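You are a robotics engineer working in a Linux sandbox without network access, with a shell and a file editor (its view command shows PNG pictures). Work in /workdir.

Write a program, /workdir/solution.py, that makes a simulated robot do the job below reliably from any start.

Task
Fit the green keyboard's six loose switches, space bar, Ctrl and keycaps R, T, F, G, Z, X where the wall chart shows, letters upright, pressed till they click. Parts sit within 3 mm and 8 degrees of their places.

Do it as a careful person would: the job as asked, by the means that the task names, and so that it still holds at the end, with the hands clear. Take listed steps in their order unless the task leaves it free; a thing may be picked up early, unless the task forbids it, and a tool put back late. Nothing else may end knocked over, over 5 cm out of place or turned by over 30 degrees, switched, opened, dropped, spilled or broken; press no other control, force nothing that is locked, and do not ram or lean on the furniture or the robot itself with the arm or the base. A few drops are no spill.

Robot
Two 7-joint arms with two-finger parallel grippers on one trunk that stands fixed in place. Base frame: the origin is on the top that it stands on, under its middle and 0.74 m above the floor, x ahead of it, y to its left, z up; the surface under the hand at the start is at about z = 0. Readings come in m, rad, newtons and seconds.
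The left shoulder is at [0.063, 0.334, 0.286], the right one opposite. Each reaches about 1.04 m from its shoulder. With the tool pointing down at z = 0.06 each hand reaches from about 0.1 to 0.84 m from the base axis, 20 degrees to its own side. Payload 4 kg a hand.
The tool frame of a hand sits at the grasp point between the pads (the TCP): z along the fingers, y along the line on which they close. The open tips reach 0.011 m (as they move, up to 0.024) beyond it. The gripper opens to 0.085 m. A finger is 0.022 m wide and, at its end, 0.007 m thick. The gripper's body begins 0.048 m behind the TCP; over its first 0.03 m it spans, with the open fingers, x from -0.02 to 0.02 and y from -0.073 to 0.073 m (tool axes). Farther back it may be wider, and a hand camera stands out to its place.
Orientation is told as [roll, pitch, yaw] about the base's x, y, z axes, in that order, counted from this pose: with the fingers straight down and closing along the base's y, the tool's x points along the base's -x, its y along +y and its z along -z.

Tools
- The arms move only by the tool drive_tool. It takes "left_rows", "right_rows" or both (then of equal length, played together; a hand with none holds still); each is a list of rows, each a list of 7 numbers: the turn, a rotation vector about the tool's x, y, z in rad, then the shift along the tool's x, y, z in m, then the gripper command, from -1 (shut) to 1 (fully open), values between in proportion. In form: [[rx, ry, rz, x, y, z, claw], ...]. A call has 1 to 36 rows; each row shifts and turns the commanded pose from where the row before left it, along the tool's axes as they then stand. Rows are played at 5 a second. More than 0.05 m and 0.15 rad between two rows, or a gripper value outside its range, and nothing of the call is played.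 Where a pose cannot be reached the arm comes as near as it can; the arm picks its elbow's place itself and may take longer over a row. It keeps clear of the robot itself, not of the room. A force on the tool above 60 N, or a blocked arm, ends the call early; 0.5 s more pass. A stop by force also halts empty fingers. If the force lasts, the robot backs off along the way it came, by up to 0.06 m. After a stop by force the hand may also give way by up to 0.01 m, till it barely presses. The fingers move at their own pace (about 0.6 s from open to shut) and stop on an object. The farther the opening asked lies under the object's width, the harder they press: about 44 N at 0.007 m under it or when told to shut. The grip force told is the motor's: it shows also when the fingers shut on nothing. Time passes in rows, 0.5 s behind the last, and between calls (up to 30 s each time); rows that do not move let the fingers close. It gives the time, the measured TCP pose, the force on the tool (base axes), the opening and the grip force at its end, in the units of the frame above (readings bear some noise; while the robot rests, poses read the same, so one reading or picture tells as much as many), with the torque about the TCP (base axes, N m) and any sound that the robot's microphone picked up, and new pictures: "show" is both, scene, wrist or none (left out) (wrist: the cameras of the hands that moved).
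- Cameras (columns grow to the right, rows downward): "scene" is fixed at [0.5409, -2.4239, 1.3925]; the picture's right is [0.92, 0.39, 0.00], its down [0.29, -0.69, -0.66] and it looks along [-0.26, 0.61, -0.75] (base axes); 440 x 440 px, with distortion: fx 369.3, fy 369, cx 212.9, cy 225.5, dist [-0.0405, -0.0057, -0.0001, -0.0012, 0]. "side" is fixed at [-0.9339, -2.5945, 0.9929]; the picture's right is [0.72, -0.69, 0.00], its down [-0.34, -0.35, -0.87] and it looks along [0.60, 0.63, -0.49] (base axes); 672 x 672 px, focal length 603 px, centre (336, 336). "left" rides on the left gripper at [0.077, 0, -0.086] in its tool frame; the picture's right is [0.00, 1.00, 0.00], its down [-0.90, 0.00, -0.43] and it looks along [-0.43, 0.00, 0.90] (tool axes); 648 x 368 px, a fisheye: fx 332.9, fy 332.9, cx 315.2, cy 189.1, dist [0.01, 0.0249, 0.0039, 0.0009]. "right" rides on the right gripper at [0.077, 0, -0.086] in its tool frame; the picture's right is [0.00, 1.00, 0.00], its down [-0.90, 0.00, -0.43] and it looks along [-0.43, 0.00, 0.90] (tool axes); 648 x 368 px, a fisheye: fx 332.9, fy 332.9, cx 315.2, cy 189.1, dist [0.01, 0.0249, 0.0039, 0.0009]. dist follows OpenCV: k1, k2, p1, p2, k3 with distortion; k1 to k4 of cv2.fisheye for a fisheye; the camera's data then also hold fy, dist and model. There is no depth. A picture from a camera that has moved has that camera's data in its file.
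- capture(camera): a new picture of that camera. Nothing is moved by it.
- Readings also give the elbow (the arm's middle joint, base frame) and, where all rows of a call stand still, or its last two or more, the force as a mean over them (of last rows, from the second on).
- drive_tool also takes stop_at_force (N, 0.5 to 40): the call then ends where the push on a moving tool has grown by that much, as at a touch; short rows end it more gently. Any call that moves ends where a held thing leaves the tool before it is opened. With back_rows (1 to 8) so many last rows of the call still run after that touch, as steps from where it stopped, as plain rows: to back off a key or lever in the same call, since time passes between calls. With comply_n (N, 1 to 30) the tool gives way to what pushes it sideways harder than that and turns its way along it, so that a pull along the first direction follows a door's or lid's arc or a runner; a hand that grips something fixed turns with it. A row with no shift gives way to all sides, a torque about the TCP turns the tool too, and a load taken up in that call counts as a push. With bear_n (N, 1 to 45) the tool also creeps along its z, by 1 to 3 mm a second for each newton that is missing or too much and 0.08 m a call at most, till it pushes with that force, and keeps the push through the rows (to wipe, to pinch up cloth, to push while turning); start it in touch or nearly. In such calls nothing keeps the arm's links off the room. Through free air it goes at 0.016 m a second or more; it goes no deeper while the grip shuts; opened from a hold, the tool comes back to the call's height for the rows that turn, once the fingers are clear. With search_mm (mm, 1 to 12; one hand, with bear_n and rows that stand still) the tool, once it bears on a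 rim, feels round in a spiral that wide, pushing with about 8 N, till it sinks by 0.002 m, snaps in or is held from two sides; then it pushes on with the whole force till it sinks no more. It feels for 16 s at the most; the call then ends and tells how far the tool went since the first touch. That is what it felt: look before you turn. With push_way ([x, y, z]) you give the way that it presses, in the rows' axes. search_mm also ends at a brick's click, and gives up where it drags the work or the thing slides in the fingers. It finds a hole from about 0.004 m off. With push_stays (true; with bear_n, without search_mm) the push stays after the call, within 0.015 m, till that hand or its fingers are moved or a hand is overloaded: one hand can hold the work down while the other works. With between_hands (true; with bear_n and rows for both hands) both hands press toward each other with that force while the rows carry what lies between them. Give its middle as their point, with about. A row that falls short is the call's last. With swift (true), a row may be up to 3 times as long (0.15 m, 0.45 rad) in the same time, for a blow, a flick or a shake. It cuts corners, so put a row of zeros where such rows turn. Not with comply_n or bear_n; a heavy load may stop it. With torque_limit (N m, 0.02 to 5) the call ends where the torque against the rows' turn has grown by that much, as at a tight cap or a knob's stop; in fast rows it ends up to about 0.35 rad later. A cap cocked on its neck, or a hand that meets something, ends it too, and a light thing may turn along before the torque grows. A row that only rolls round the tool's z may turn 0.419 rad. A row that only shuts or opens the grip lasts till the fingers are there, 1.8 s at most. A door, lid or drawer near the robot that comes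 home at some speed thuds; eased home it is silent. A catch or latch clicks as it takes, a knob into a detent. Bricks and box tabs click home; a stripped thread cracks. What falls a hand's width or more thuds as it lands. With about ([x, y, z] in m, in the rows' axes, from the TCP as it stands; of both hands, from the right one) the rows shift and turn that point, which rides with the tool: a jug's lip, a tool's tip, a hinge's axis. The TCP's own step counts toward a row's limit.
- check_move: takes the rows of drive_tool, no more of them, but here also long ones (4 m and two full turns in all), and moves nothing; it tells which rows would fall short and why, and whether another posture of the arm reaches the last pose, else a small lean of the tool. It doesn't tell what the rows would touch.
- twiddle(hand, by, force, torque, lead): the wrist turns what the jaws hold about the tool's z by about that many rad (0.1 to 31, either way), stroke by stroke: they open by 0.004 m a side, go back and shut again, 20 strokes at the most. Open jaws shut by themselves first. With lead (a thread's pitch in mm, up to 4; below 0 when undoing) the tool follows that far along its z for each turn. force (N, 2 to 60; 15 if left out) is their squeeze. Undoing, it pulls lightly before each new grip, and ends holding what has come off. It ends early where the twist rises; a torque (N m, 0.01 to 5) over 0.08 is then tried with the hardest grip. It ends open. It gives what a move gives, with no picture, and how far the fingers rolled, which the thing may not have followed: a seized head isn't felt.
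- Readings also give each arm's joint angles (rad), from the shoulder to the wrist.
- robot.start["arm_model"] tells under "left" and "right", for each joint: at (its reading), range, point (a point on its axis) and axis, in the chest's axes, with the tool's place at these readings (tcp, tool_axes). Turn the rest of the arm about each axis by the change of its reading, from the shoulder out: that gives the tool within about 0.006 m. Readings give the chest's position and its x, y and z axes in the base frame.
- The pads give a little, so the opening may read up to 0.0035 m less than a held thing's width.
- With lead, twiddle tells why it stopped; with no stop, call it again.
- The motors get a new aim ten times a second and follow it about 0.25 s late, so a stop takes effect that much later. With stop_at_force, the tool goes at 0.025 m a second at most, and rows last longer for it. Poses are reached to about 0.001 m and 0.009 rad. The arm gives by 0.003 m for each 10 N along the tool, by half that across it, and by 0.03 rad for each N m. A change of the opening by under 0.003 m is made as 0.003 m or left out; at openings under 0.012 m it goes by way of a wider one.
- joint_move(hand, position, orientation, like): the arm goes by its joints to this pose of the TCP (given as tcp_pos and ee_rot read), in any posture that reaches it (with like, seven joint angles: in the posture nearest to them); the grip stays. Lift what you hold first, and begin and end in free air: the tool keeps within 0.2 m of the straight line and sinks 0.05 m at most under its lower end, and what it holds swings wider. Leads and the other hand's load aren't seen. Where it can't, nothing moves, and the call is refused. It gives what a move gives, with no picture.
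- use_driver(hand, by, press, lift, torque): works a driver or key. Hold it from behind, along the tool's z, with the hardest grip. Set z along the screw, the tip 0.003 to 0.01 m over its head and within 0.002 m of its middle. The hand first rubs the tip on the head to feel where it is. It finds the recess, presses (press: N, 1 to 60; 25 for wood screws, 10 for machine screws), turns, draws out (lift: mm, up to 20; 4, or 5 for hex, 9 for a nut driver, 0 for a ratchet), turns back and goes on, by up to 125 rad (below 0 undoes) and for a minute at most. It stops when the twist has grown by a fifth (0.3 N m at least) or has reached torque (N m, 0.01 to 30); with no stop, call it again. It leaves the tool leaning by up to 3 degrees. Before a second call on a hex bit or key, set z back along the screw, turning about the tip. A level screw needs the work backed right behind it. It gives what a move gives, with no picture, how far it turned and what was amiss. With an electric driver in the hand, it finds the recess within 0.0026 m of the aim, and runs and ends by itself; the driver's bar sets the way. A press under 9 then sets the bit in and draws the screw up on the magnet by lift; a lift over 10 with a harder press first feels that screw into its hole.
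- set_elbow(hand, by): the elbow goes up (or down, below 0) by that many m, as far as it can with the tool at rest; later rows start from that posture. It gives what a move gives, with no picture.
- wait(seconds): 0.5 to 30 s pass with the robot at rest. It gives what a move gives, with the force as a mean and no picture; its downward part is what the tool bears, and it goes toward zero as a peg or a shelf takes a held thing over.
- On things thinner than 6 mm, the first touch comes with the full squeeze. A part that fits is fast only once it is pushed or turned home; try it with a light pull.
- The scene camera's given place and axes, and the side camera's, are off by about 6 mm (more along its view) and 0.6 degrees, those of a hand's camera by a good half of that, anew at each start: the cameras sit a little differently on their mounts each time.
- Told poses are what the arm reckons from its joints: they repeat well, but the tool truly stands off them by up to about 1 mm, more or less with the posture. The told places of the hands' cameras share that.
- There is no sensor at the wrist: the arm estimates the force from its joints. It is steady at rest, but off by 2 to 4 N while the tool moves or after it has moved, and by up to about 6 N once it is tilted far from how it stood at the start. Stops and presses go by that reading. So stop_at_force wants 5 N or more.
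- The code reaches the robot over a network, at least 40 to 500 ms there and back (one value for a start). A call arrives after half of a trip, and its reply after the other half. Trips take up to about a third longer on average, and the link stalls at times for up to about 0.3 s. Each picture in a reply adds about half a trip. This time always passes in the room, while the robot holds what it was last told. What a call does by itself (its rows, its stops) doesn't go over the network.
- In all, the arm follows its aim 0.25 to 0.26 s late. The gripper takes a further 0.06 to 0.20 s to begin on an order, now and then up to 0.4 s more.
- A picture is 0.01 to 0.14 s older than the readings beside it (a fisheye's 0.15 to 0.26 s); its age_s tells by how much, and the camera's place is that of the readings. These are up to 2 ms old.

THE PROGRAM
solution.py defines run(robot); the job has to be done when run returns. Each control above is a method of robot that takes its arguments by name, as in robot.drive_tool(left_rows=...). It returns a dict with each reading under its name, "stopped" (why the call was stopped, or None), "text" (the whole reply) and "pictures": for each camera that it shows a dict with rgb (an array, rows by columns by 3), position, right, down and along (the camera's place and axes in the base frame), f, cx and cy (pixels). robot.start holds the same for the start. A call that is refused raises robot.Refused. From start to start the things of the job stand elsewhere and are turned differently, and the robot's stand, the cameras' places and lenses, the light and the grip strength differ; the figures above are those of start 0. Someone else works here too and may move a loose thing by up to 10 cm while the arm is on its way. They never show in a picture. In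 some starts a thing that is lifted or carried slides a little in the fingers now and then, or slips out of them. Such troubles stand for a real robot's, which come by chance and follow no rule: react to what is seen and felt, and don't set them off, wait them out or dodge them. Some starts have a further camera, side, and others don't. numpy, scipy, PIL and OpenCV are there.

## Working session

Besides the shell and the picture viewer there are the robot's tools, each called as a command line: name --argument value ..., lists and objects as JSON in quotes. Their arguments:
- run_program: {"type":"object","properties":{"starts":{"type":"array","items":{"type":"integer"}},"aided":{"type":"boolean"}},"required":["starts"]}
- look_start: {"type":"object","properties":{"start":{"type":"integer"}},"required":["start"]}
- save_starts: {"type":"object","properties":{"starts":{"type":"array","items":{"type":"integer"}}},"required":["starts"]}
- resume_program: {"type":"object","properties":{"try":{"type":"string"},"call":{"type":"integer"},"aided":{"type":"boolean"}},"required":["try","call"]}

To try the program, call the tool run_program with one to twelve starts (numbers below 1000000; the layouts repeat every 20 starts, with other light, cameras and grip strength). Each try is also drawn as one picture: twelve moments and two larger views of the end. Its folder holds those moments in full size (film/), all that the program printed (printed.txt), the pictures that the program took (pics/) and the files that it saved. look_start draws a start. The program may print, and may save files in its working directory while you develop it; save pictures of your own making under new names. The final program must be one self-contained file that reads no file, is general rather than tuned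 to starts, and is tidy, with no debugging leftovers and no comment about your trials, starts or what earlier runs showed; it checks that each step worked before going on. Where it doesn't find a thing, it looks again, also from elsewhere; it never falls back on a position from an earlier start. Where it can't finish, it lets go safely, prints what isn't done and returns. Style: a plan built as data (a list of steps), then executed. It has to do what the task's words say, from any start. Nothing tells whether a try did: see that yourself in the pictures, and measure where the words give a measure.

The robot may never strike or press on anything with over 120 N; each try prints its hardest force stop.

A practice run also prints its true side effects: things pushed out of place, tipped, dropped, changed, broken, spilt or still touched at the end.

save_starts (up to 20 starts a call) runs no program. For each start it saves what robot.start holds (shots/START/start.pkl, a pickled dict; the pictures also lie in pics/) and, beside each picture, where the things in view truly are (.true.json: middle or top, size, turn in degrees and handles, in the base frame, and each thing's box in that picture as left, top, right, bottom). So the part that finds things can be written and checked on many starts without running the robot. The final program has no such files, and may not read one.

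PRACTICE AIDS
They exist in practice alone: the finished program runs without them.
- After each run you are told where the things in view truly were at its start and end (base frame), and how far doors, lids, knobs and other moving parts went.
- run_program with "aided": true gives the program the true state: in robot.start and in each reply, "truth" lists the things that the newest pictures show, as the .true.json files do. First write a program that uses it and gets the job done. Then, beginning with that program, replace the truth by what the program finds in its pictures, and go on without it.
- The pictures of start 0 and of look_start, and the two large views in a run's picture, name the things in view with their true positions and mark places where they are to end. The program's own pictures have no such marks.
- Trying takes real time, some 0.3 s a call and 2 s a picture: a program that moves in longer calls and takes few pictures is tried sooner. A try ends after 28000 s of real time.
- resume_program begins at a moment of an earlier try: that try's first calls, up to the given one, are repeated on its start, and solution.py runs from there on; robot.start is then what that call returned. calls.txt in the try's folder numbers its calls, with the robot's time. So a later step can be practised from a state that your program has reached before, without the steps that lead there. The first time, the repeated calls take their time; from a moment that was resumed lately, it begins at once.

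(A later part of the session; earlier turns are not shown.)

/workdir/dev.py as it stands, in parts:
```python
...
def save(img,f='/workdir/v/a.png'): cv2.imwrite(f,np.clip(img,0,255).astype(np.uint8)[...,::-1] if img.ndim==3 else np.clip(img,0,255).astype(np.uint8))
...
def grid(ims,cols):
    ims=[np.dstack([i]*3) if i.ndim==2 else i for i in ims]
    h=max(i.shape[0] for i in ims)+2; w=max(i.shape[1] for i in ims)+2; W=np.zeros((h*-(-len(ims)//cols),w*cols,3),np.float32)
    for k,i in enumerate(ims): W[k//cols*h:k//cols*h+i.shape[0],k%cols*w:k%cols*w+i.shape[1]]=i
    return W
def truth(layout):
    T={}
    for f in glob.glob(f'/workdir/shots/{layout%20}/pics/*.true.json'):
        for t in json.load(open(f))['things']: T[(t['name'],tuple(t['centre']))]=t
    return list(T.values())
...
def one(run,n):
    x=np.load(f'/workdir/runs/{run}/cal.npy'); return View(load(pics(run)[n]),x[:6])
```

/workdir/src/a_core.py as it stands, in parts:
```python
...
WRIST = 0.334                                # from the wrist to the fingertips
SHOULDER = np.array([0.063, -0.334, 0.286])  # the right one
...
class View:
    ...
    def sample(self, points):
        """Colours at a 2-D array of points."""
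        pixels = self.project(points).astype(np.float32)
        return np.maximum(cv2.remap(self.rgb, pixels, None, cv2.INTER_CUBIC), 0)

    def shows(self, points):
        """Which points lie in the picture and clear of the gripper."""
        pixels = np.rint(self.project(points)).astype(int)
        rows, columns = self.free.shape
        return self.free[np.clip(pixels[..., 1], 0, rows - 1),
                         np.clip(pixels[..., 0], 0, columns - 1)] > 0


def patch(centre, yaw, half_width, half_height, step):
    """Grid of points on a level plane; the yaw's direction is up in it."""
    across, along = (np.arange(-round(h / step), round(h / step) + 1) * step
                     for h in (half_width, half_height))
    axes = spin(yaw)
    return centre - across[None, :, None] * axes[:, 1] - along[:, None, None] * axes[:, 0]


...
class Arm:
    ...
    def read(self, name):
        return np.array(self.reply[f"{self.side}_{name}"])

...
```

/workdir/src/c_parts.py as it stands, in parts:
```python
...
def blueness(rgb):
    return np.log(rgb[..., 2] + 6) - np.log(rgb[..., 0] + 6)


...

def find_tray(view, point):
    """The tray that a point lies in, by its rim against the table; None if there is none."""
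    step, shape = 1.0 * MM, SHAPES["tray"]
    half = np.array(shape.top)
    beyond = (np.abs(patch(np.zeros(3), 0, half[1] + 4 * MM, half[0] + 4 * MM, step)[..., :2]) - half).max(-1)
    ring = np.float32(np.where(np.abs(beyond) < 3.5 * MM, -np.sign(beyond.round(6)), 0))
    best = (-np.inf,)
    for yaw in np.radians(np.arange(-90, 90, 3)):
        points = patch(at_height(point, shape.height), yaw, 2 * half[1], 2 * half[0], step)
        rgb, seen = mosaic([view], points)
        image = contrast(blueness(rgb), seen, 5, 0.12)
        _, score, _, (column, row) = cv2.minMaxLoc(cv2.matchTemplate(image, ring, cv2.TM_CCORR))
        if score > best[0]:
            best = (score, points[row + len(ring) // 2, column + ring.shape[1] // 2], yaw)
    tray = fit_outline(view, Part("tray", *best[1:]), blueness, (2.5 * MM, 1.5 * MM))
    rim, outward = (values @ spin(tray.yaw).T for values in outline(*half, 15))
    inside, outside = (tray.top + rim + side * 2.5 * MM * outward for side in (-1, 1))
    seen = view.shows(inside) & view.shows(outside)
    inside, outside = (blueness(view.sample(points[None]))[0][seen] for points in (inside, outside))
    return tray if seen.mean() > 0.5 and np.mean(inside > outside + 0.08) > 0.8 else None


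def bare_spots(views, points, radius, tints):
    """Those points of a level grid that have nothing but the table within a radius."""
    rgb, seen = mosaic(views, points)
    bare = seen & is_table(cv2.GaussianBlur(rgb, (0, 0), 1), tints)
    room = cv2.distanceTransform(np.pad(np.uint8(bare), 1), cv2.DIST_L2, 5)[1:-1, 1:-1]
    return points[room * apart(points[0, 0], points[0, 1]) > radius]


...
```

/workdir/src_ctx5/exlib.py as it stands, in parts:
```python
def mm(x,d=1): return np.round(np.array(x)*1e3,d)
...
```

```bash
cd /workdir; cat src/b_keyboard.py | sed -n 1,130p; cat src/exlib.py src/ex_drop.py src/ex.py; cat dev.py; cat show.sh
```

```text
# ---------------------------------------------------------------- picture tools

def brightness(rgb):
    return np.log(rgb[..., 0] + 0.5 * rgb[..., 1] + 12)


def redness(rgb):
    return np.log(rgb[..., 0] + 10) - np.log(rgb[..., 1] + 10)


def contrast(values, seen, size, limit):
    """Values less their surroundings within `size` pixels; zero where unseen."""
    seen = seen.astype(np.float32)
    level = cv2.GaussianBlur(values * seen, (0, 0), size) / (cv2.GaussianBlur(seen, (0, 0), size) + 1e-6)
    return np.clip(values - level, -limit, limit) * seen


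def mosaic(views, points, slant=1.3):
    """Colours at the points, each from the nearest view that sees it steeply enough."""
    rgb = np.zeros(points.shape, np.float32)
    best = np.full(points.shape[:-1], slant)
    for view in views:
        rays = points - view.place
        steep = np.hypot(rays[..., 0], rays[..., 1]) / -rays[..., 2]
        better = (steep < best) & view.shows(points)
        rgb[better], best[better] = view.sample(points)[better], steep[better]
    return rgb, best < slant


def find_edges(view, points, normals, reach, feature):
    """Along each normal: the offset at which the feature rises most, and how steeply."""
    step, pad = 0.1 * MM, 8
    offsets = np.arange(-round(reach / step) - pad, round(reach / step) + pad + 1) * step
    line = points[:, None] + offsets[None, :, None] * normals[:, None]
    sideways = np.cross(normals, UP)[:, None] * 0.5 * MM
    profile = sum(feature(view.sample(line + k * sideways)) for k in (-1, 0, 1)) / 3
    rise = ndimage.gaussian_filter1d(profile, 3, axis=1, order=1)[:, pad - 1:1 - pad]
    peak, each = rise[:, 1:-1].argmax(1) + 1, np.arange(len(points))
    before, top, after = (rise[each, peak + k] for k in (-1, 0, 1))
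    fraction = np.clip(0.5 * (before - after) / np.minimum(before - 2 * top + after, -1e-9), -1, 1)
    is_peak = (top >= before) & (top >= after) & (top > 0)
    return offsets[pad - 1:][peak] + step * fraction, np.where(is_peak, top, 0)


def outline(half_length, half_width, per_side):
    """Points along the sides of a rectangle, and the outward normals there."""
    points, normals = [], []
    for normal in np.array([[1.0, 0, 0], [-1, 0, 0], [0, 1, 0], [0, -1, 0]]):
        out, span = (half_length, half_width) if normal[0] else (half_width, half_length)
        for s in np.linspace(-1, 1, per_side) * (span - 2.5 * MM):
            points.append(normal * out + s * np.cross(normal, UP))
            normals.append(normal)
    return np.array(points), np.array(normals)


def rigid_step(arms, normals, offsets, scale):
    """Small shift, turn and growth that move points by the offsets along their normals."""
    design = np.column_stack([normals[:, :2], np.cross(arms, normals)[:, 2], np.ones(len(arms))])
    prior = np.diag([0.01, 0.01, 1e-4, 0.5])
    fit = least_squares(lambda x: np.concatenate([design @ x - offsets, prior @ x]), np.zeros(4),
                        loss="cauchy", f_scale=scale, x_scale=[MM, MM, 0.02, MM])
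    return fit.x, fit.fun[:len(arms)]


# ---------------------------------------------------------------- the keyboard

PITCH = 19.05 * MM
LAYOUT = ("Esc 1 2 3 4 5 6 7 8 9 0 - = Back:2 Home",
          "Tab:1.5 Q W E R T Y U I O P [ ] \\:1.5 PgUp",
          "Caps:1.75 A S D F G H J K L ; ' Enter:2.25 PgDn",
          "Shift:2.25 Z X C V B N M , . / RShift:1.75 Up End",
          "Ctrl:1.25 Sys:1.25 Alt:1.25 Space:6.25 RAlt Fn RCtrl Left Down Right")


def key_places():
    """Each key's middle in the keyboard's frame: x away from the typist, y to the left."""
    places = {}
    for row, text in enumerate(LAYOUT):
        left = 8.0
        for name, _, width in (word.partition(":") for word in text.split()):
            width = float(width or 1)
            places[name] = np.array([2 - row, left - width / 2, 0]) * PITCH
            left -= width
    return places


KEYS = key_places()
SOCKET_HALF = 6.64 * MM
HOUSING_HALF = 6.45 * MM
RIM_INNER = np.array([2, 7.5]) * PITCH + 10.3 * MM
RIM_OUTER = RIM_INNER + 5.9 * MM
# Heights: of the plate over the table, and of the rest over the plate.
PLATE, RIM, HOUSING, STEM, CAP_TOP = 13.9 * MM, 5.9 * MM, 5.6 * MM, 9.2 * MM, 19.0 * MM


class Keyboard:
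    """Where the keyboard is and what is fitted to it."""

    def __init__(self):
        self.centre, self.yaw = np.array([0.0, 0.0, PLATE]), 0.0
        self.sockets = {name for name, place in KEYS.items() if place[1] < -1.7 * PITCH}
        self.caps = set("QWEASD")

    def to_base(self, points):
        return points @ spin(self.yaw).T + self.centre

    def to_own(self, points):
        return (points - self.centre) @ spin(self.yaw)

    def key(self, name, height=0.0):
        return self.to_base(KEYS[name] + height * UP)

    def covers(self, point, margin=0.0):
        return bool(np.all(np.abs(self.to_own(point)[:2]) < RIM_OUTER + margin))

    def bare_stems(self):
        return sorted(set(KEYS) - self.sockets - self.caps)

    def patterns(self, step):
        """Expected look at three heights: (height, feature, its limit, pattern)."""
        grid = patch(np.zeros(3), 0, RIM_OUTER[1] + 5 * MM, RIM_OUTER[0] + 5 * MM, step)[..., :2]

        def squares(names, half):
            return sum(np.all(np.abs(grid - KEYS[n][:2]) < half, -1) for n in names) * np.float32(1)

        rim = np.all(np.abs(grid) < RIM_OUTER, -1) & np.any(np.abs(grid) > RIM_INNER, -1)
        layers = ((0.0, brightness, 0.5, -squares(self.sockets, SOCKET_HALF)),
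                  (RIM, brightness, 0.5, 0.7 * squares(set(KEYS) - self.sockets, HOUSING_HALF) - rim),
def mm(x,d=1): return np.round(np.array(x)*1e3,d)
LOG=[]
def note(*a):
    LOG.append(f'#{PICS[0]} '+' '.join(map(str,a))); open('log.txt','w').write('\n'.join(LOG)+'\n')
PICS=[-1]
_look=Arm.look
def _counted(self,rows=()):
    v=_look(self,rows); PICS[0]+=1; return v
Arm.look=_counted
TRACE=[]
def trace(arm):
    if arm.side!='right': return
    odd=[l[:200] for l in arm.reply['text'].splitlines() if not l.startswith(('right joints','head','left','right_','chest','time','heard','picture'))]
    TRACE.append(f"{arm.reply['time']} #{PICS[0]} tip {mm(arm.tip)} turn {np.round(arm.turn,2)} el {np.round(arm.read('elbow'),2)} q {np.round(arm.read('joint angles'),2)} w {mm(arm.opening)} {odd or ''}")
    if len(TRACE)%10==0 or odd: open('trace.txt','w').write('\n'.join(TRACE)+'\n')
def T(job,near,r=0.035):
    return [(t['name'][:5],mm(t['centre'],0).tolist(),t.get('yaw'),t.get('tilt')) for t in job.arm.reply.get('truth',[]) if t.get('tilt') is not None and apart(t['centre'],near)<r]

def SELECT(e): return e
def CHECKS(c): return c
def DROP(job): pass
def MISPLACE(job,tip,yaw): return tip,yaw
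def MAY_NUDGE(job): return True
PATIENCE=1300
RNG=[None]
def rng(job):
    if RNG[0] is None: RNG[0]=np.random.default_rng(int(abs(job.arm.mount_error[0])*1e9))
    return RNG[0]
def SELECT(e):
    return e
_exec=execute
def execute(job,plan):
    if plan and plan[0].action is Job.fit:
        r=rng(job); sw=[plan[i] for i in sorted(r.choice(6,2,replace=False))]; le=[plan[8+i] for i in sorted(r.choice(6,4,replace=False))]
        green=plan[6+r.integers(2)]
        for s in sw+[green]+le[2:]: s.arguments[0].drop=True
        for s,n in zip(le[:2],(False,True)): s.arguments[0].misplace=True; s.arguments[0].nudge=n
        out=[]
        for s in le[:2]+[sw[0],le[2],green,sw[1],le[3]]:
            if job.arm.reply['time']<1150:
                s.tries=5; out+=_exec(job,[s])
        return out
    return _exec(job,plan)
def CHECKS(c): return []
def DROP(job):
    e=job.errand; arm=job.arm
    if getattr(e,'drop',False):
        e.drop=False; r=rng(job); f=r.uniform(0.1,1.0)
        tip=job.keyboard.key(e.key,job.carry_height(e.key)); turn=job.keyboard.yaw+wrap(-job.hold.yaw+np.pi-0.5)-np.pi+0.5
        if e.kind=='Space': turn=arm.turn[0]+wrap(turn-arm.turn[0],np.pi)
        rows=arm.travel(at_height(arm.aim+(tip-arm.aim)*f,tip[2]),arm.turn[0]+(turn-arm.turn[0])*f,tip[2])
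        arm.set_jaws(arm.opening+6*MM)
        for row in rows[-1:]: row[6]=arm.claw
        arm.play(rows,2); note('DROPPED',round(f,2),mm(arm.tip))
        raise Trouble('dropped')
def MISPLACE(job,tip,yaw):
    e=job.errand
    if getattr(e,'misplace',False):
        e.misplace=False; r=rng(job); a=r.uniform(0,6.28); d=r.uniform(1.5,2.5)*MM; t=r.uniform(-0.11,0.11)
        tip=tip+d*spin(a)[:,0]; yaw+=t; job.arm.move(job.arm.aim,yaw); note('MISPLACED',mm(d*spin(a)[:,0]),round(np.degrees(t),1))
    return tip,yaw
def MAY_NUDGE(job): return getattr(job.errand,'nudge',True) or job.errand.tries>0
PATIENCE=2000
import sys,glob,json,cv2,numpy as np,importlib
np.set_printoptions(precision=2,suppress=True,linewidth=160)
for f in sorted(glob.glob('/workdir/src/[a-h]_*.py')): exec(compile(open(f).read(),f,'exec'))
exec(open("/workdir/src/exlib.py").read())
def note(*a): print(*a)
def load(f):
    j=json.load(open(f.replace('.png','.json'))); j['rgb']=cv2.imread(f)[...,::-1].copy(); return j
def pics(run): return [f for f in sorted(glob.glob(f'/workdir/runs/{run}/pics/*_right.png'),key=lambda f:int(f.split('/')[-1].split('_')[0])) if '/000_' not in f]
def views(run,err=np.zeros(6)): return [View(load(f),err) for f in pics(run)]
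def save(img,f='/workdir/v/a.png'): cv2.imwrite(f,np.clip(img,0,255).astype(np.uint8)[...,::-1] if img.ndim==3 else np.clip(img,0,255).astype(np.uint8))
def gam(im,g=0.7): return 255*(np.maximum(im,0)/np.percentile(im,99.5))**g
def grid(ims,cols):
    ims=[np.dstack([i]*3) if i.ndim==2 else i for i in ims]
    h=max(i.shape[0] for i in ims)+2; w=max(i.shape[1] for i in ims)+2; W=np.zeros((h*-(-len(ims)//cols),w*cols,3),np.float32)
    for k,i in enumerate(ims): W[k//cols*h:k//cols*h+i.shape[0],k%cols*w:k%cols*w+i.shape[1]]=i
    return W
def truth(layout):
    T={}
    for f in glob.glob(f'/workdir/shots/{layout%20}/pics/*.true.json'):
        for t in json.load(open(f))['things']: T[(t['name'],tuple(t['centre']))]=t
    return list(T.values())
def cal(run):
    V=views(run); kb=Keyboard()
    x=np.load(f'/workdir/runs/{run}/cal.npy'); kb.centre,kb.yaw=x[6:9],x[9]
    return [v.correct(x[:6]) for v in V],kb
def inhand(v,half=0.016,step=0.0001): return v.sample(patch(v.tip+0.003*UP,v.yaw,half,half,step))
def one(run,n):
    x=np.load(f'/workdir/runs/{run}/cal.npy'); return View(load(pics(run)[n]),x[:6])
# usage: show.sh run_start  'kind key'
awk -v k="== $2 " '/ == /{p=index($0,k)>0} p' runs/$1/log.txt | grep -v " kb \| off turn\| shut \|  hold\| set \|press" | sed 's/np.float64//g' | grep -v " change \|   in \|   in2 \| seen [A-Za-z]* (" | cut -c1-${3:-230}
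```

```bash
cd /workdir; cat > /tmp/l.py <<'E'
exec(open('/workdir/dev.py').read())
for L in range(20):
    T=truth(L)
    out=[]
    seen=set()
    for t in T:
        n=t['name']
        if any(k in n.lower() for k in('tray','space','ctrl','keyboard')) :
            key=(n,tuple(np.round(t['centre'],2)))
            if key in seen: continue
            seen.add(key)
            out.append(f"{n[:10]} {np.round(t['centre'][:2],3).tolist()} {t.get('yaw')}")
    small=[t for t in T if 'switch' in t['name'] or 'keycap' in t['name']]
    d=[np.linalg.norm(np.array([*t['centre'][:2],0.011+WRIST])-SHOULDER) for t in small if not (abs(t['centre'][2])>0.02)]
    print(L,'; '.join(out),'| reach',np.round(min(d),3),np.round(max(d),3))
print(set(t['name'] for t in truth(18)))
E
python /tmp/l.py; cat ik.py | head -60
```

```text
0 space bar [0.442, -0.115] -39.0 | reach 0.333 0.659
1 space bar [0.383, -0.214] 96.0 | reach 0.278 0.634
2 space bar [0.264, -0.179] 64.0 | reach 0.172 0.64
3 space bar [0.216, -0.218] 51.0 | reach 0.331 0.633
4 space bar [0.381, -0.203] 90.0 | reach 0.226 0.617
5 space bar [0.245, -0.249] -45.0 | reach 0.312 0.593
6 space bar [0.239, -0.323] -97.0 | reach 0.259 0.598
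7 space bar [0.21, -0.184] 88.0 | reach 0.363 0.602
8 space bar [0.192, -0.129] 28.0 | reach 0.327 0.67
9 space bar [0.206, -0.225] -1.0 | reach 0.318 0.63
10 space bar [0.344, -0.068] -112.0 | reach 0.341 0.672
11 space bar [0.206, -0.15] 56.0 | reach 0.467 0.672
12 space bar [0.222, -0.207] -157.0 | reach 0.242 0.597
13 space bar [0.397, -0.15] -40.0 | reach 0.203 0.679
14 space bar [0.349, -0.217] 128.0 | reach 0.37 0.617
15 space bar [0.287, -0.212] 65.0 | reach 0.268 0.614
16 space bar [0.243, -0.214] -173.0 | reach 0.377 0.627
17 space bar [0.337, -0.144] -49.0 | reach 0.263 0.689
18 space bar [0.303, -0.205] -21.0 | reach 0.356 0.731
19 space bar [0.319, -0.215] -83.0 | reach 0.223 0.619
{'space bar', 'brown key switch', 'red key switch', 'control keycap', 'lid', 'kettle lid', 'letter keycap'}
from dev import *
import pickle
M=pickle.load(open('/workdir/shots/0/start.pkl','rb'))['arm_model']['right']
AT,PT,AX=(np.array(M[k]) for k in ('at','point','axis')); RANGE=np.array(M['range']); C=np.array([0,0,0.286])
def fk(q):
    R=np.eye(3); p=np.zeros(3); el=None
    for i in range(7):
        if i==3: el=R@PT[3]+p
        r=Rotation.from_rotvec(AX[i]/np.linalg.norm(AX[i])*(q[i]-AT[i])).as_matrix()
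        p=p+R@(PT[i]-r@PT[i]); R=R@r
    A=np.array(M['tool_axes']); A=A if abs(A[2,2]+1)<0.1 else A
    return R@np.array(M['tcp'])+p+C, R@A.T, el+C
def elbow_up(tip,turn,psi=0):
    w=tip-WRIST*attitude(*turn)[:,2]; d=w-SHOULDER; L=np.linalg.norm(d); u=d/L
    a=(0.42**2-0.314**2+L*L)/(2*L); h=np.sqrt(max(0.42**2-a*a,0)); n=UP-u*u[2]; n/=np.linalg.norm(n)
    return SHOULDER+a*u+h*(n*np.cos(psi)+np.cross(u,n)*np.sin(psi))
def ik(tip,turn,q0,psi=0):
    A=attitude(*turn); e=elbow_up(tip,turn,psi)
    def f(q):
        p,R,el=fk(q); return np.r_[p+TIP*R[:,2]-tip,0.3*Rotation.from_matrix(R@A.T).as_rotvec(),0.05*(el-e)]
    return least_squares(f,q0).x
def path(tip,turn,n=8,psi=0):
    q=AT.copy(); s=np.array([0.454,-0.072,0.24,0,0,0]); e=np.r_[tip,turn]
    for k in range(1,n+1):
        x=s+(e-s)*k/n; q=ik(x[:3],x[3:],q,psi*k/n)
    return q
if __name__=='__main__':
    for spot in ([0.38,-0.15,0.01],[0.33,-0.27,0.01],[0.398,-0.074,0.01]):
        spot=np.array(spot); b=bearing(spot); print(spot,round(b,2))
        for k in (1,2,3):
            for lean in (-0.45,0,0.9):
                turn=np.array([b-k*np.pi/2,lean,0]); q=path(spot,turn)
                print('  ',k,lean,q,'elbow',fk(q)[2],'margin',np.minimum(q-RANGE[:,0],RANGE[:,1]-q).min().round(2))
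```

```bash
cd /workdir; ls runs/026_start118; head -60 runs/026_start118/log.txt | cut -c1-220
```

```text
cal.npy
calls.txt
film
film.png
log.txt
pics
printed.txt
solution.py
trace.txt
#-1 off turn [ 0.014  0.001 -0.016]
#5 kb 0.28482845 [272.7 191.1  13.9] 0.05999999999999939
#10 cal [  0.2  -1.9   4.8 -10.1  -5.3  -0.5] [275.69 190.9   13.59] 0.05119854099324942
#10 loose X G R F T red Z red brown red red brown Ctrl
#10 trays [array([395., 103.,  18.])]
#10 == R R 0 43.3
#10 off turn [-0.004 -0.007  0.009]
#11  seen R ('R', 0.94)
#11 TROUBLE the right arm stopped: a pose is out of its reach [434.4 300.3  50.6] 
#11 == R R 1 66.6
#11 elbow [0.2711 0.0291 0.3459]
#11 TROUBLE the right arm stopped: a pose is out of its reach [433.5 299.   70. ] 
#11 == R R 2 70.1
#11 elbow [0.271 0.027 0.356]
#11 TROUBLE the right arm stopped: a pose is out of its reach [433.5 299.   69.9] 
#11 == R R 3 73.4
#11 elbow [0.271 0.027 0.356]
#11 TROUBLE the right arm stopped: a pose is out of its reach [433.5 299.   69.9] 
#11 == R R 4 76.7
#11 elbow [0.271 0.027 0.356]
#11 TROUBLE the right arm stopped: a pose is out of its reach [433.5 299.   69.9] 
#11 == F F 0 80.0
#11 elbow [0.271 0.027 0.356]
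#11 TROUBLE the right arm stopped: a pose is out of its reach [433.5 299.   69.9] 
#11 == F F 1 83.3
#11 elbow [0.271 0.027 0.356]
#11 TROUBLE the right arm stopped: a pose is out of its reach [433.5 299.   69.9] 
#11 == F F 2 86.6
#11 elbow [0.271 0.027 0.356]
#11 TROUBLE the right arm stopped: a pose is out of its reach [433.5 299.   69.9] 
#11 == F F 3 89.9
#11 elbow [0.271 0.027 0.356]
#11 TROUBLE the right arm stopped: a pose is out of its reach [433.6 298.9  70.7] 
#11 == F F 4 93.2
#11 elbow [0.2709 0.027  0.3568]
#11 TROUBLE the right arm stopped: a pose is out of its reach [433.6 299.   70.7] 
#11 == red 0 0 96.5
#11 elbow [0.2709 0.027  0.3568]
#11 TROUBLE the right arm stopped: a pose is out of its reach [433.6 298.9  70.7] 
#11 == red 0 1 99.8
#11 elbow [0.2709 0.027  0.3568]
#11 TROUBLE the right arm stopped: a pose is out of its reach [433.5 298.9  70.7] 
#11 == red 0 2 103.1
#11 elbow [0.2709 0.027  0.3568]
#11 TROUBLE the right arm stopped: a pose is out of its reach [433.6 298.9  70.7] 
#11 == red 0 3 106.3
#11 elbow [0.2709 0.027  0.3568]
#11 TROUBLE the right arm stopped: a pose is out of its reach [433.6 298.9  70.7] 
#11 == red 0 4 109.7
#11 elbow [0.2709 0.027  0.3568]
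#11 TROUBLE the right arm stopped: a pose is out of its reach [433.6 298.9  70.7] 
#11 == G G 0 113.0
#11 elbow [0.2709 0.027  0.3568]
#11 TROUBLE the right arm stopped: a pose is out of its reach [433.6 298.9  70.7] 
#11 == G G 1 116.2
#11 elbow [0.2709 0.027  0.3568]
#11 TROUBLE the right arm stopped: a pose is out of its reach [433.6 298.9  70.7] 
#11 == G G 2 119.5
#11 elbow [0.2709 0.027  0.3568]
#11 TROUBLE the right arm stopped: a pose is out of its reach [433.6 298.9  70.7] 
```

```bash
cd /workdir; cat > /tmp/l.py <<'E'
exec(open('/workdir/dev.py').read())
V=[one('026_start118',n) for n in range(1,5)]
save(grid([v.rgb for v in V],2))
E
python /tmp/l.py; sed -n 1,40p runs/026_start118/trace.txt | cut -c1-250
```

```text
5.7 #-1 tip [439.3  60.4 389.6] turn [ 0.  -1.4  0. ] el [ 0.07 -0.16  0.67] q [1.57 0.42 0.17 1.94 1.51 1.29 0.8 ] w 0.0 
9.6 #0 tip [ 409.9 -199.1  159.1] turn [0. 0. 0.] el [ 0.18 -0.3   0.69] q [ 0.26  0.31 -0.12  1.93  0.04  0.9   2.75] w 0.0 
12.0 #1 tip [ 249.9 -200.1  159.3] turn [0. 0. 0.] el [ 0.06 -0.34  0.71] q [ 0.36  0.   -0.23  2.32 -0.    0.82  2.56] w 0.0 
15.8 #2 tip [250.1 170.4 159.4] turn [0. 0. 0.] el [ 0.2  -0.11  0.62] q [ 1.01  0.66 -0.35  1.36  0.23  1.15  1.76] w 0.0 
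18.2 #3 tip [409.9 171.4 159.8] turn [0. 0. 0.] el [ 0.28 -0.11  0.57] q [ 0.82  0.84 -0.32  1.01  0.24  1.32  2.04] w 0.0 
21.1 #4 tip [302.9 195.9 143.9] turn [0.06 0.   0.  ] el [ 0.23 -0.09  0.59] q [ 0.98  0.77 -0.32  1.2   0.23  1.2   1.9 ] w 0.0 
23.3 #5 tip [320.   74.6  93.6] turn [0.06 0.   0.  ] el [ 0.24 -0.16  0.63] q [ 0.78  0.64 -0.34  1.66  0.26  0.88  1.98] w 0.0 
25.3 #6 tip [278.3 102.7  43.9] turn [0.56 0.   0.  ] el [ 0.26 -0.12  0.6 ] q [ 0.83  0.74 -0.42  1.69  0.4   0.78  2.26] w 0.0 
28.5 #7 tip [278.6 102.6  43.4] turn [-0.74  0.    0.  ] el [ 0.2  -0.1   0.61] q [ 1.05  0.7  -0.07  1.7   0.06  0.74  1.25] w 0.0 
31.7 #8 tip [278.4 102.4  43.9] turn [-1.94  0.    0.  ] el [ 0.15 -0.07  0.61] q [ 1.27  0.7   0.26  1.7  -0.24  0.76  0.31] w 0.0 
34.5 #9 tip [278.4 102.2  43.6] turn [-2.94  0.    0.  ] el [ 0.1  -0.05  0.6 ] q [ 1.44  0.74  0.52  1.72 -0.49  0.81 -0.48] w 0.0 
40.9 #10 tip [277.9 102.2  23.5] turn [0.06 0.   0.  ] el [ 0.24 -0.1   0.59] q [ 0.92  0.76 -0.28  1.71  0.3   0.72  1.84] w 0.0 
41.8 #10 tip [278.  102.9  16.9] turn [0.06 0.   0.  ] el [ 0.24 -0.1   0.59] q [ 0.92  0.77 -0.28  1.71  0.3   0.7   1.84] w 0.0 
43.3 #10 tip [278.1 102.9  13.6] turn [0.06 0.   0.  ] el [ 0.24 -0.1   0.59] q [ 0.92  0.78 -0.28  1.71  0.31  0.69  1.84] w 0.0 
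64.6 #10 tip [434.3 300.3  50.3] turn [0. 0. 0.] el [0.27 0.03 0.35] q [ 1.06  1.41  1.21  0.04 -1.2   1.7   2.12] w 10.0 
65.7 #11 tip [434.4 300.3  50.6] turn [0. 0. 0.] el [0.27 0.03 0.35] q [ 1.06  1.41  1.21  0.04 -1.2   1.7   2.12] w 10.0 ['right hand out of reach, approached as far as the arm can: row 1 (row 1: joint 4 at its end (1 is at the shoulder); short by 0
66.6 #11 tip [434.4 300.3  50.5] turn [-0.   -0.01  0.01] el [0.27 0.03 0.35] q [ 1.06  1.41  1.21  0.04 -1.2   1.7   2.12] w 10.0 
68.1 #11 tip [433.6 299.2  69.4] turn [-0.   -0.01  0.01] el [0.27 0.03 0.36] q [ 1.06  1.39  1.24  0.04 -1.23  1.72  2.11] w 10.0 
69.1 #11 tip [433.5 299.   70. ] turn [-0.   -0.01  0.01] el [0.27 0.03 0.36] q [ 1.06  1.39  1.24  0.03 -1.23  1.73  2.11] w 10.0 ['right hand out of reach, approached as far as the arm can: row 1']
70.1 #11 tip [433.5 299.   69.8] turn [-0.   -0.01  0.01] el [0.27 0.03 0.36] q [ 1.06  1.39  1.24  0.04 -1.23  1.73  2.11] w 10.0 
71.4 #11 tip [433.5 299.   69.9] turn [-0.   -0.01  0.01] el [0.27 0.03 0.36] q [ 1.06  1.39  1.24  0.04 -1.23  1.73  2.11] w 10.0 
72.4 #11 tip [433.5 299.   69.9] turn [-0.   -0.01  0.01] el [0.27 0.03 0.36] q [ 1.06  1.39  1.24  0.04 -1.23  1.73  2.11] w 10.0 ['right hand out of reach, approached as far as the arm can: row 1']
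73.4 #11 tip [433.5 299.   69.9] turn [-0.   -0.01  0.01] el [0.27 0.03 0.36] q [ 1.06  1.39  1.24  0.04 -1.23  1.73  2.11] w 10.0 
74.7 #11 tip [433.5 299.   69.9] turn [-0.   -0.01  0.01] el [0.27 0.03 0.36] q [ 1.06  1.39  1.24  0.04 -1.23  1.73  2.11] w 10.0 
75.7 #11 tip [433.5 299.   69.9] turn [-0.   -0.01  0.01] el [0.27 0.03 0.36] q [ 1.06  1.39  1.24  0.04 -1.23  1.73  2.11] w 10.0 ['right hand out of reach, approached as far as the arm can: row 1']
76.7 #11 tip [433.5 299.   69.9] turn [-0.   -0.01  0.01] el [0.27 0.03 0.36] q [ 1.06  1.39  1.24  0.04 -1.23  1.73  2.11] w 10.0 
78.0 #11 tip [433.5 299.   69.9] turn [-0.   -0.01  0.01] el [0.27 0.03 0.36] q [ 1.06  1.39  1.24  0.04 -1.23  1.73  2.11] w 10.0 
79.0 #11 tip [433.5 299.   69.9] turn [-0.   -0.01  0.01] el [0.27 0.03 0.36] q [ 1.06  1.39  1.24  0.04 -1.23  1.73  2.11] w 10.0 ['right hand out of reach, approached as far as the arm can: row 1']
80.0 #11 tip [433.5 299.   69.9] turn [-0.   -0.01  0.01] el [0.27 0.03 0.36] q [ 1.06  1.39  1.24  0.04 -1.23  1.73  2.11] w 10.0 
81.3 #11 tip [433.5 299.   69.9] turn [-0.   -0.01  0.01] el [0.27 0.03 0.36] q [ 1.06  1.39  1.24  0.04 -1.23  1.73  2.11] w 10.0 
82.3 #11 tip [433.5 299.   69.9] turn [-0.   -0.01  0.01] el [0.27 0.03 0.36] q [ 1.06  1.39  1.24  0.04 -1.23  1.73  2.11] w 10.0 ['right hand out of reach, approached as far as the arm can: row 1']
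83.3 #11 tip [433.5 299.   69.9] turn [-0.   -0.01  0.01] el [0.27 0.03 0.36] q [ 1.06  1.39  1.24  0.04 -1.23  1.73  2.11] w 10.0 
84.6 #11 tip [433.5 299.   69.9] turn [-0.   -0.01  0.01] el [0.27 0.03 0.36] q [ 1.06  1.39  1.24  0.04 -1.23  1.73  2.11] w 10.0 
85.6 #11 tip [433.5 299.   69.9] turn [-0.   -0.01  0.01] el [0.27 0.03 0.36] q [ 1.06  1.39  1.24  0.04 -1.23  1.73  2.11] w 10.0 ['right hand out of reach, approached as far as the arm can: row 1']
86.6 #11 tip [433.5 299.   69.9] turn [-0.   -0.01  0.01] el [0.27 0.03 0.36] q [ 1.06  1.39  1.24  0.04 -1.23  1.73  2.11] w 10.0 
87.8 #11 tip [433.5 299.   69.9] turn [-0.   -0.01  0.01] el [0.27 0.03 0.36] q [ 1.06  1.39  1.24  0.04 -1.23  1.73  2.11] w 10.0 
88.8 #11 tip [433.5 299.   69.9] turn [-0.   -0.01  0.01] el [0.27 0.03 0.36] q [ 1.06  1.39  1.24  0.04 -1.23  1.73  2.11] w 10.0 ['right hand out of reach, approached as far as the arm can: row 1']
89.9 #11 tip [433.5 299.   69.9] turn [-0.   -0.01  0.01] el [0.27 0.03 0.36] q [ 1.06  1.39  1.24  0.04 -1.23  1.73  2.11] w 10.0 
91.1 #11 tip [433.6 299.   70.8] turn [-0.   -0.01  0.01] el [0.27 0.03 0.36] q [ 1.06  1.39  1.24  0.03 -1.23  1.73  2.11] w 10.0 
92.1 #11 tip [433.6 298.9  70.7] turn [-0.   -0.01  0.01] el [0.27 0.03 0.36] q [ 1.06  1.39  1.24  0.03 -1.23  1.73  2.11] w 10.0 ['right hand out of reach, approached as far as the arm can: row 1']
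```

View /workdir/v/a.png

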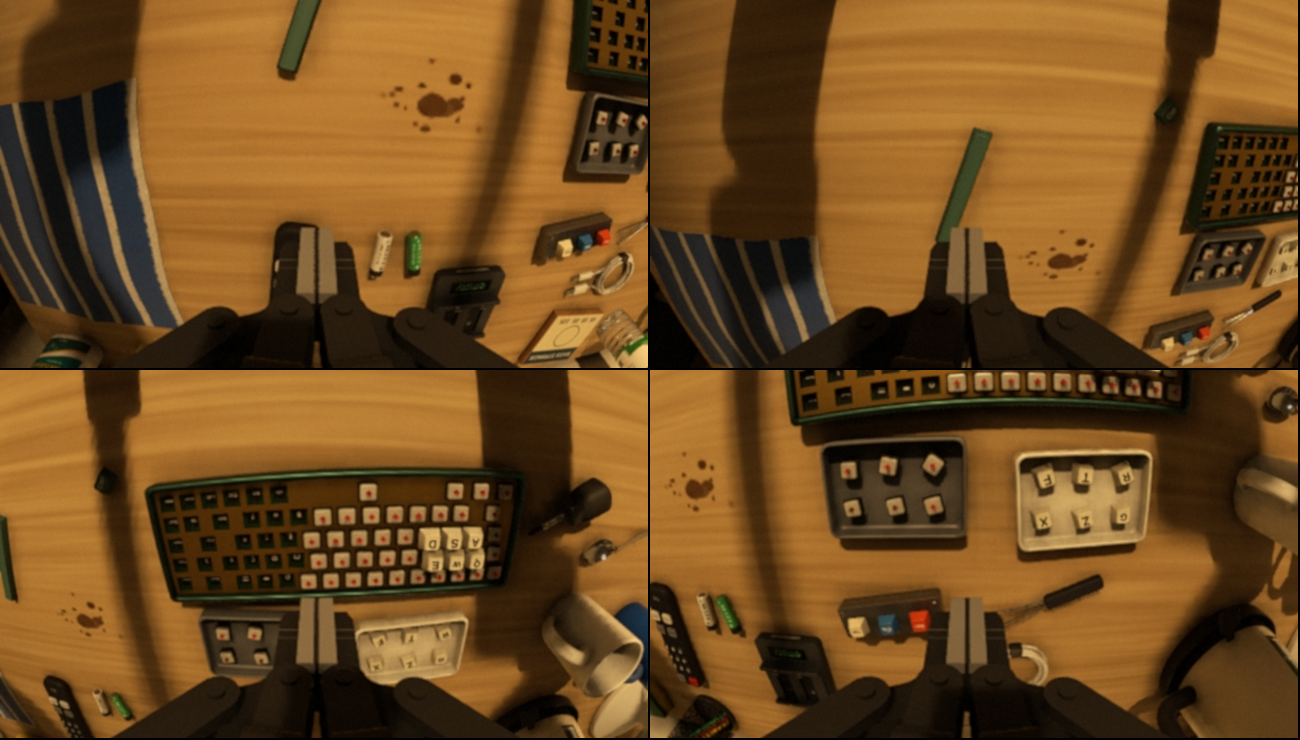

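```bash
cd /workdir; cat > /tmp/l.py <<'E'
exec(open('/workdir/dev.py').read())
import inspect
src=open('/workdir/src/c_parts.py').read()
src=src[src.index('def find_tray'):src.index('def bare_spots')].replace("    return tray if seen","    print(best[0],mm(best[1]),best[2],mm(tray.top),tray.yaw,seen.mean(),np.mean(inside > outside + 0.08),np.round(inside-outside,2))\n    return tray if seen")
exec(src)
for n in (3,4):
    v=one('026_start118',n)
    for p in ([0.414,0.304,0.014],[0.38,0.24,0.014],[0.38,0.27,0.014]):
        print(n,p,v.shows(np.array(p))); find_tray(v,np.array(p))
v=one('026_start118',4)
pts=patch(np.array([0.4,0.2,0.018]),0,0.19,0.1,0.0005)
im=v.sample(pts); b=blueness(im)
save(grid([im,(b-b.min())/(b.max()-b.min())*255],1))
E
python /tmp/l.py
```

```text
3 [0.414, 0.304, 0.014] False
87.2512435913086 [389.9 285.7  18. ] -1.5184364492350666 [391.  287.3  18. ] -1.4994608121435384 0.5 0.8 [ 0.08 -0.01 -0.01  0.25  0.2   0.04 -0.02  0.48  0.61  0.61  0.7   0.63  0.56  0.55  0.5   0.14  0.16  0.07  0.22  0.26  0.35  0.36  0.38  0.42  0.4   0.33
  0.35  0.5   0.46  0.29]
3 [0.38, 0.24, 0.014] False
95.43739318847656 [359.6 267.   18. ] 0.05235987755982989 [358.6 266.2  18. ] 0.08331171510941177 0.5333333333333333 0.71875 [ 0.    0.03  0.02  0.03  0.93  1.12  0.62  0.71  0.51  0.44  0.97  0.32  0.51  0.11  0.23  0.97  0.09  0.04 -0.04 -0.23  0.13  0.13  0.12 -0.03  0.    0.37
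  0.59  0.66  0.72  0.69  0.62  0.71]
3 [0.38, 0.27, 0.014] True
92.0836410522461 [360.1 267.   18. ] 0.05235987755982989 [360.7 267.6  18. ] 0.03580069228805322 0.5333333333333333 0.75 [ 0.04 -0.01  0.02  0.01  0.86  1.06  0.91  0.78  0.91  0.74  0.64  0.71  0.33  0.53  0.54  0.41  0.42  0.01  0.05  0.17  0.13  0.15  0.08 -0.08 -0.08  0.43
  0.58  0.66  0.7   0.62  0.72  0.68]
4 [0.414, 0.304, 0.014] True
160.8379364013672 [399.8 267.3  18. ] 0.10471975511965978 [400.1 267.8  18. ] 0.09414884497121465 1.0 0.8 [ 0.49  0.11 -0.01  0.01  0.03  0.02 -0.06  0.01 -0.02  0.01  0.02  0.03 -0.02  0.02  0.8   0.53  0.67  0.66  0.68  0.68  0.72  0.69  0.65  0.61  0.65  0.63
  0.69  0.68  0.69  0.44  0.41  0.67  0.74  0.71  0.69  0.78  0.65  0.6   0.61  0.62  0.53  0.57  0.52  0.59  0.5   0.6   0.5   0.5   0.45  0.4   0.42  0.41
  0.44  0.45  0.46  0.5   0.48  0.41  0.5   0.54]
4 [0.38, 0.24, 0.014] True
161.7436981201172 [399.3 267.2  18. ] 0.10471975511965978 [400.1 267.8  18. ] 0.09489291836934431 1.0 0.8 [ 0.49  0.1  -0.01  0.    0.02  0.02 -0.06  0.01 -0.03  0.01  0.02  0.03 -0.02  0.02  0.81  0.53  0.67  0.66  0.68  0.69  0.72  0.69  0.65  0.61  0.66  0.63
  0.69  0.69  0.69  0.43  0.4   0.68  0.73  0.7   0.7   0.78  0.66  0.6   0.62  0.62  0.54  0.58  0.52  0.6   0.5   0.61  0.49  0.49  0.45  0.4   0.42  0.41
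  0.44  0.45  0.46  0.5   0.48  0.42  0.5   0.54]
4 [0.38, 0.27, 0.014] True
160.1340789794922 [399.4 267.   18. ] 0.10471975511965978 [400.1 267.8  18. ] 0.09432103046144283 1.0 0.8 [ 0.49  0.1  -0.01  0.01  0.02  0.02 -0.06  0.01 -0.03  0.01  0.02  0.03 -0.02  0.02  0.8   0.53  0.67  0.66  0.68  0.69  0.72  0.69  0.65  0.61  0.65  0.63
  0.69  0.68  0.69  0.44  0.41  0.68  0.74  0.7   0.69  0.78  0.65  0.6   0.61  0.62  0.54  0.57  0.52  0.6   0.5   0.6   0.5   0.5   0.45  0.4   0.42  0.41
  0.44  0.45  0.46  0.5   0.48  0.41  0.5   0.54]
```

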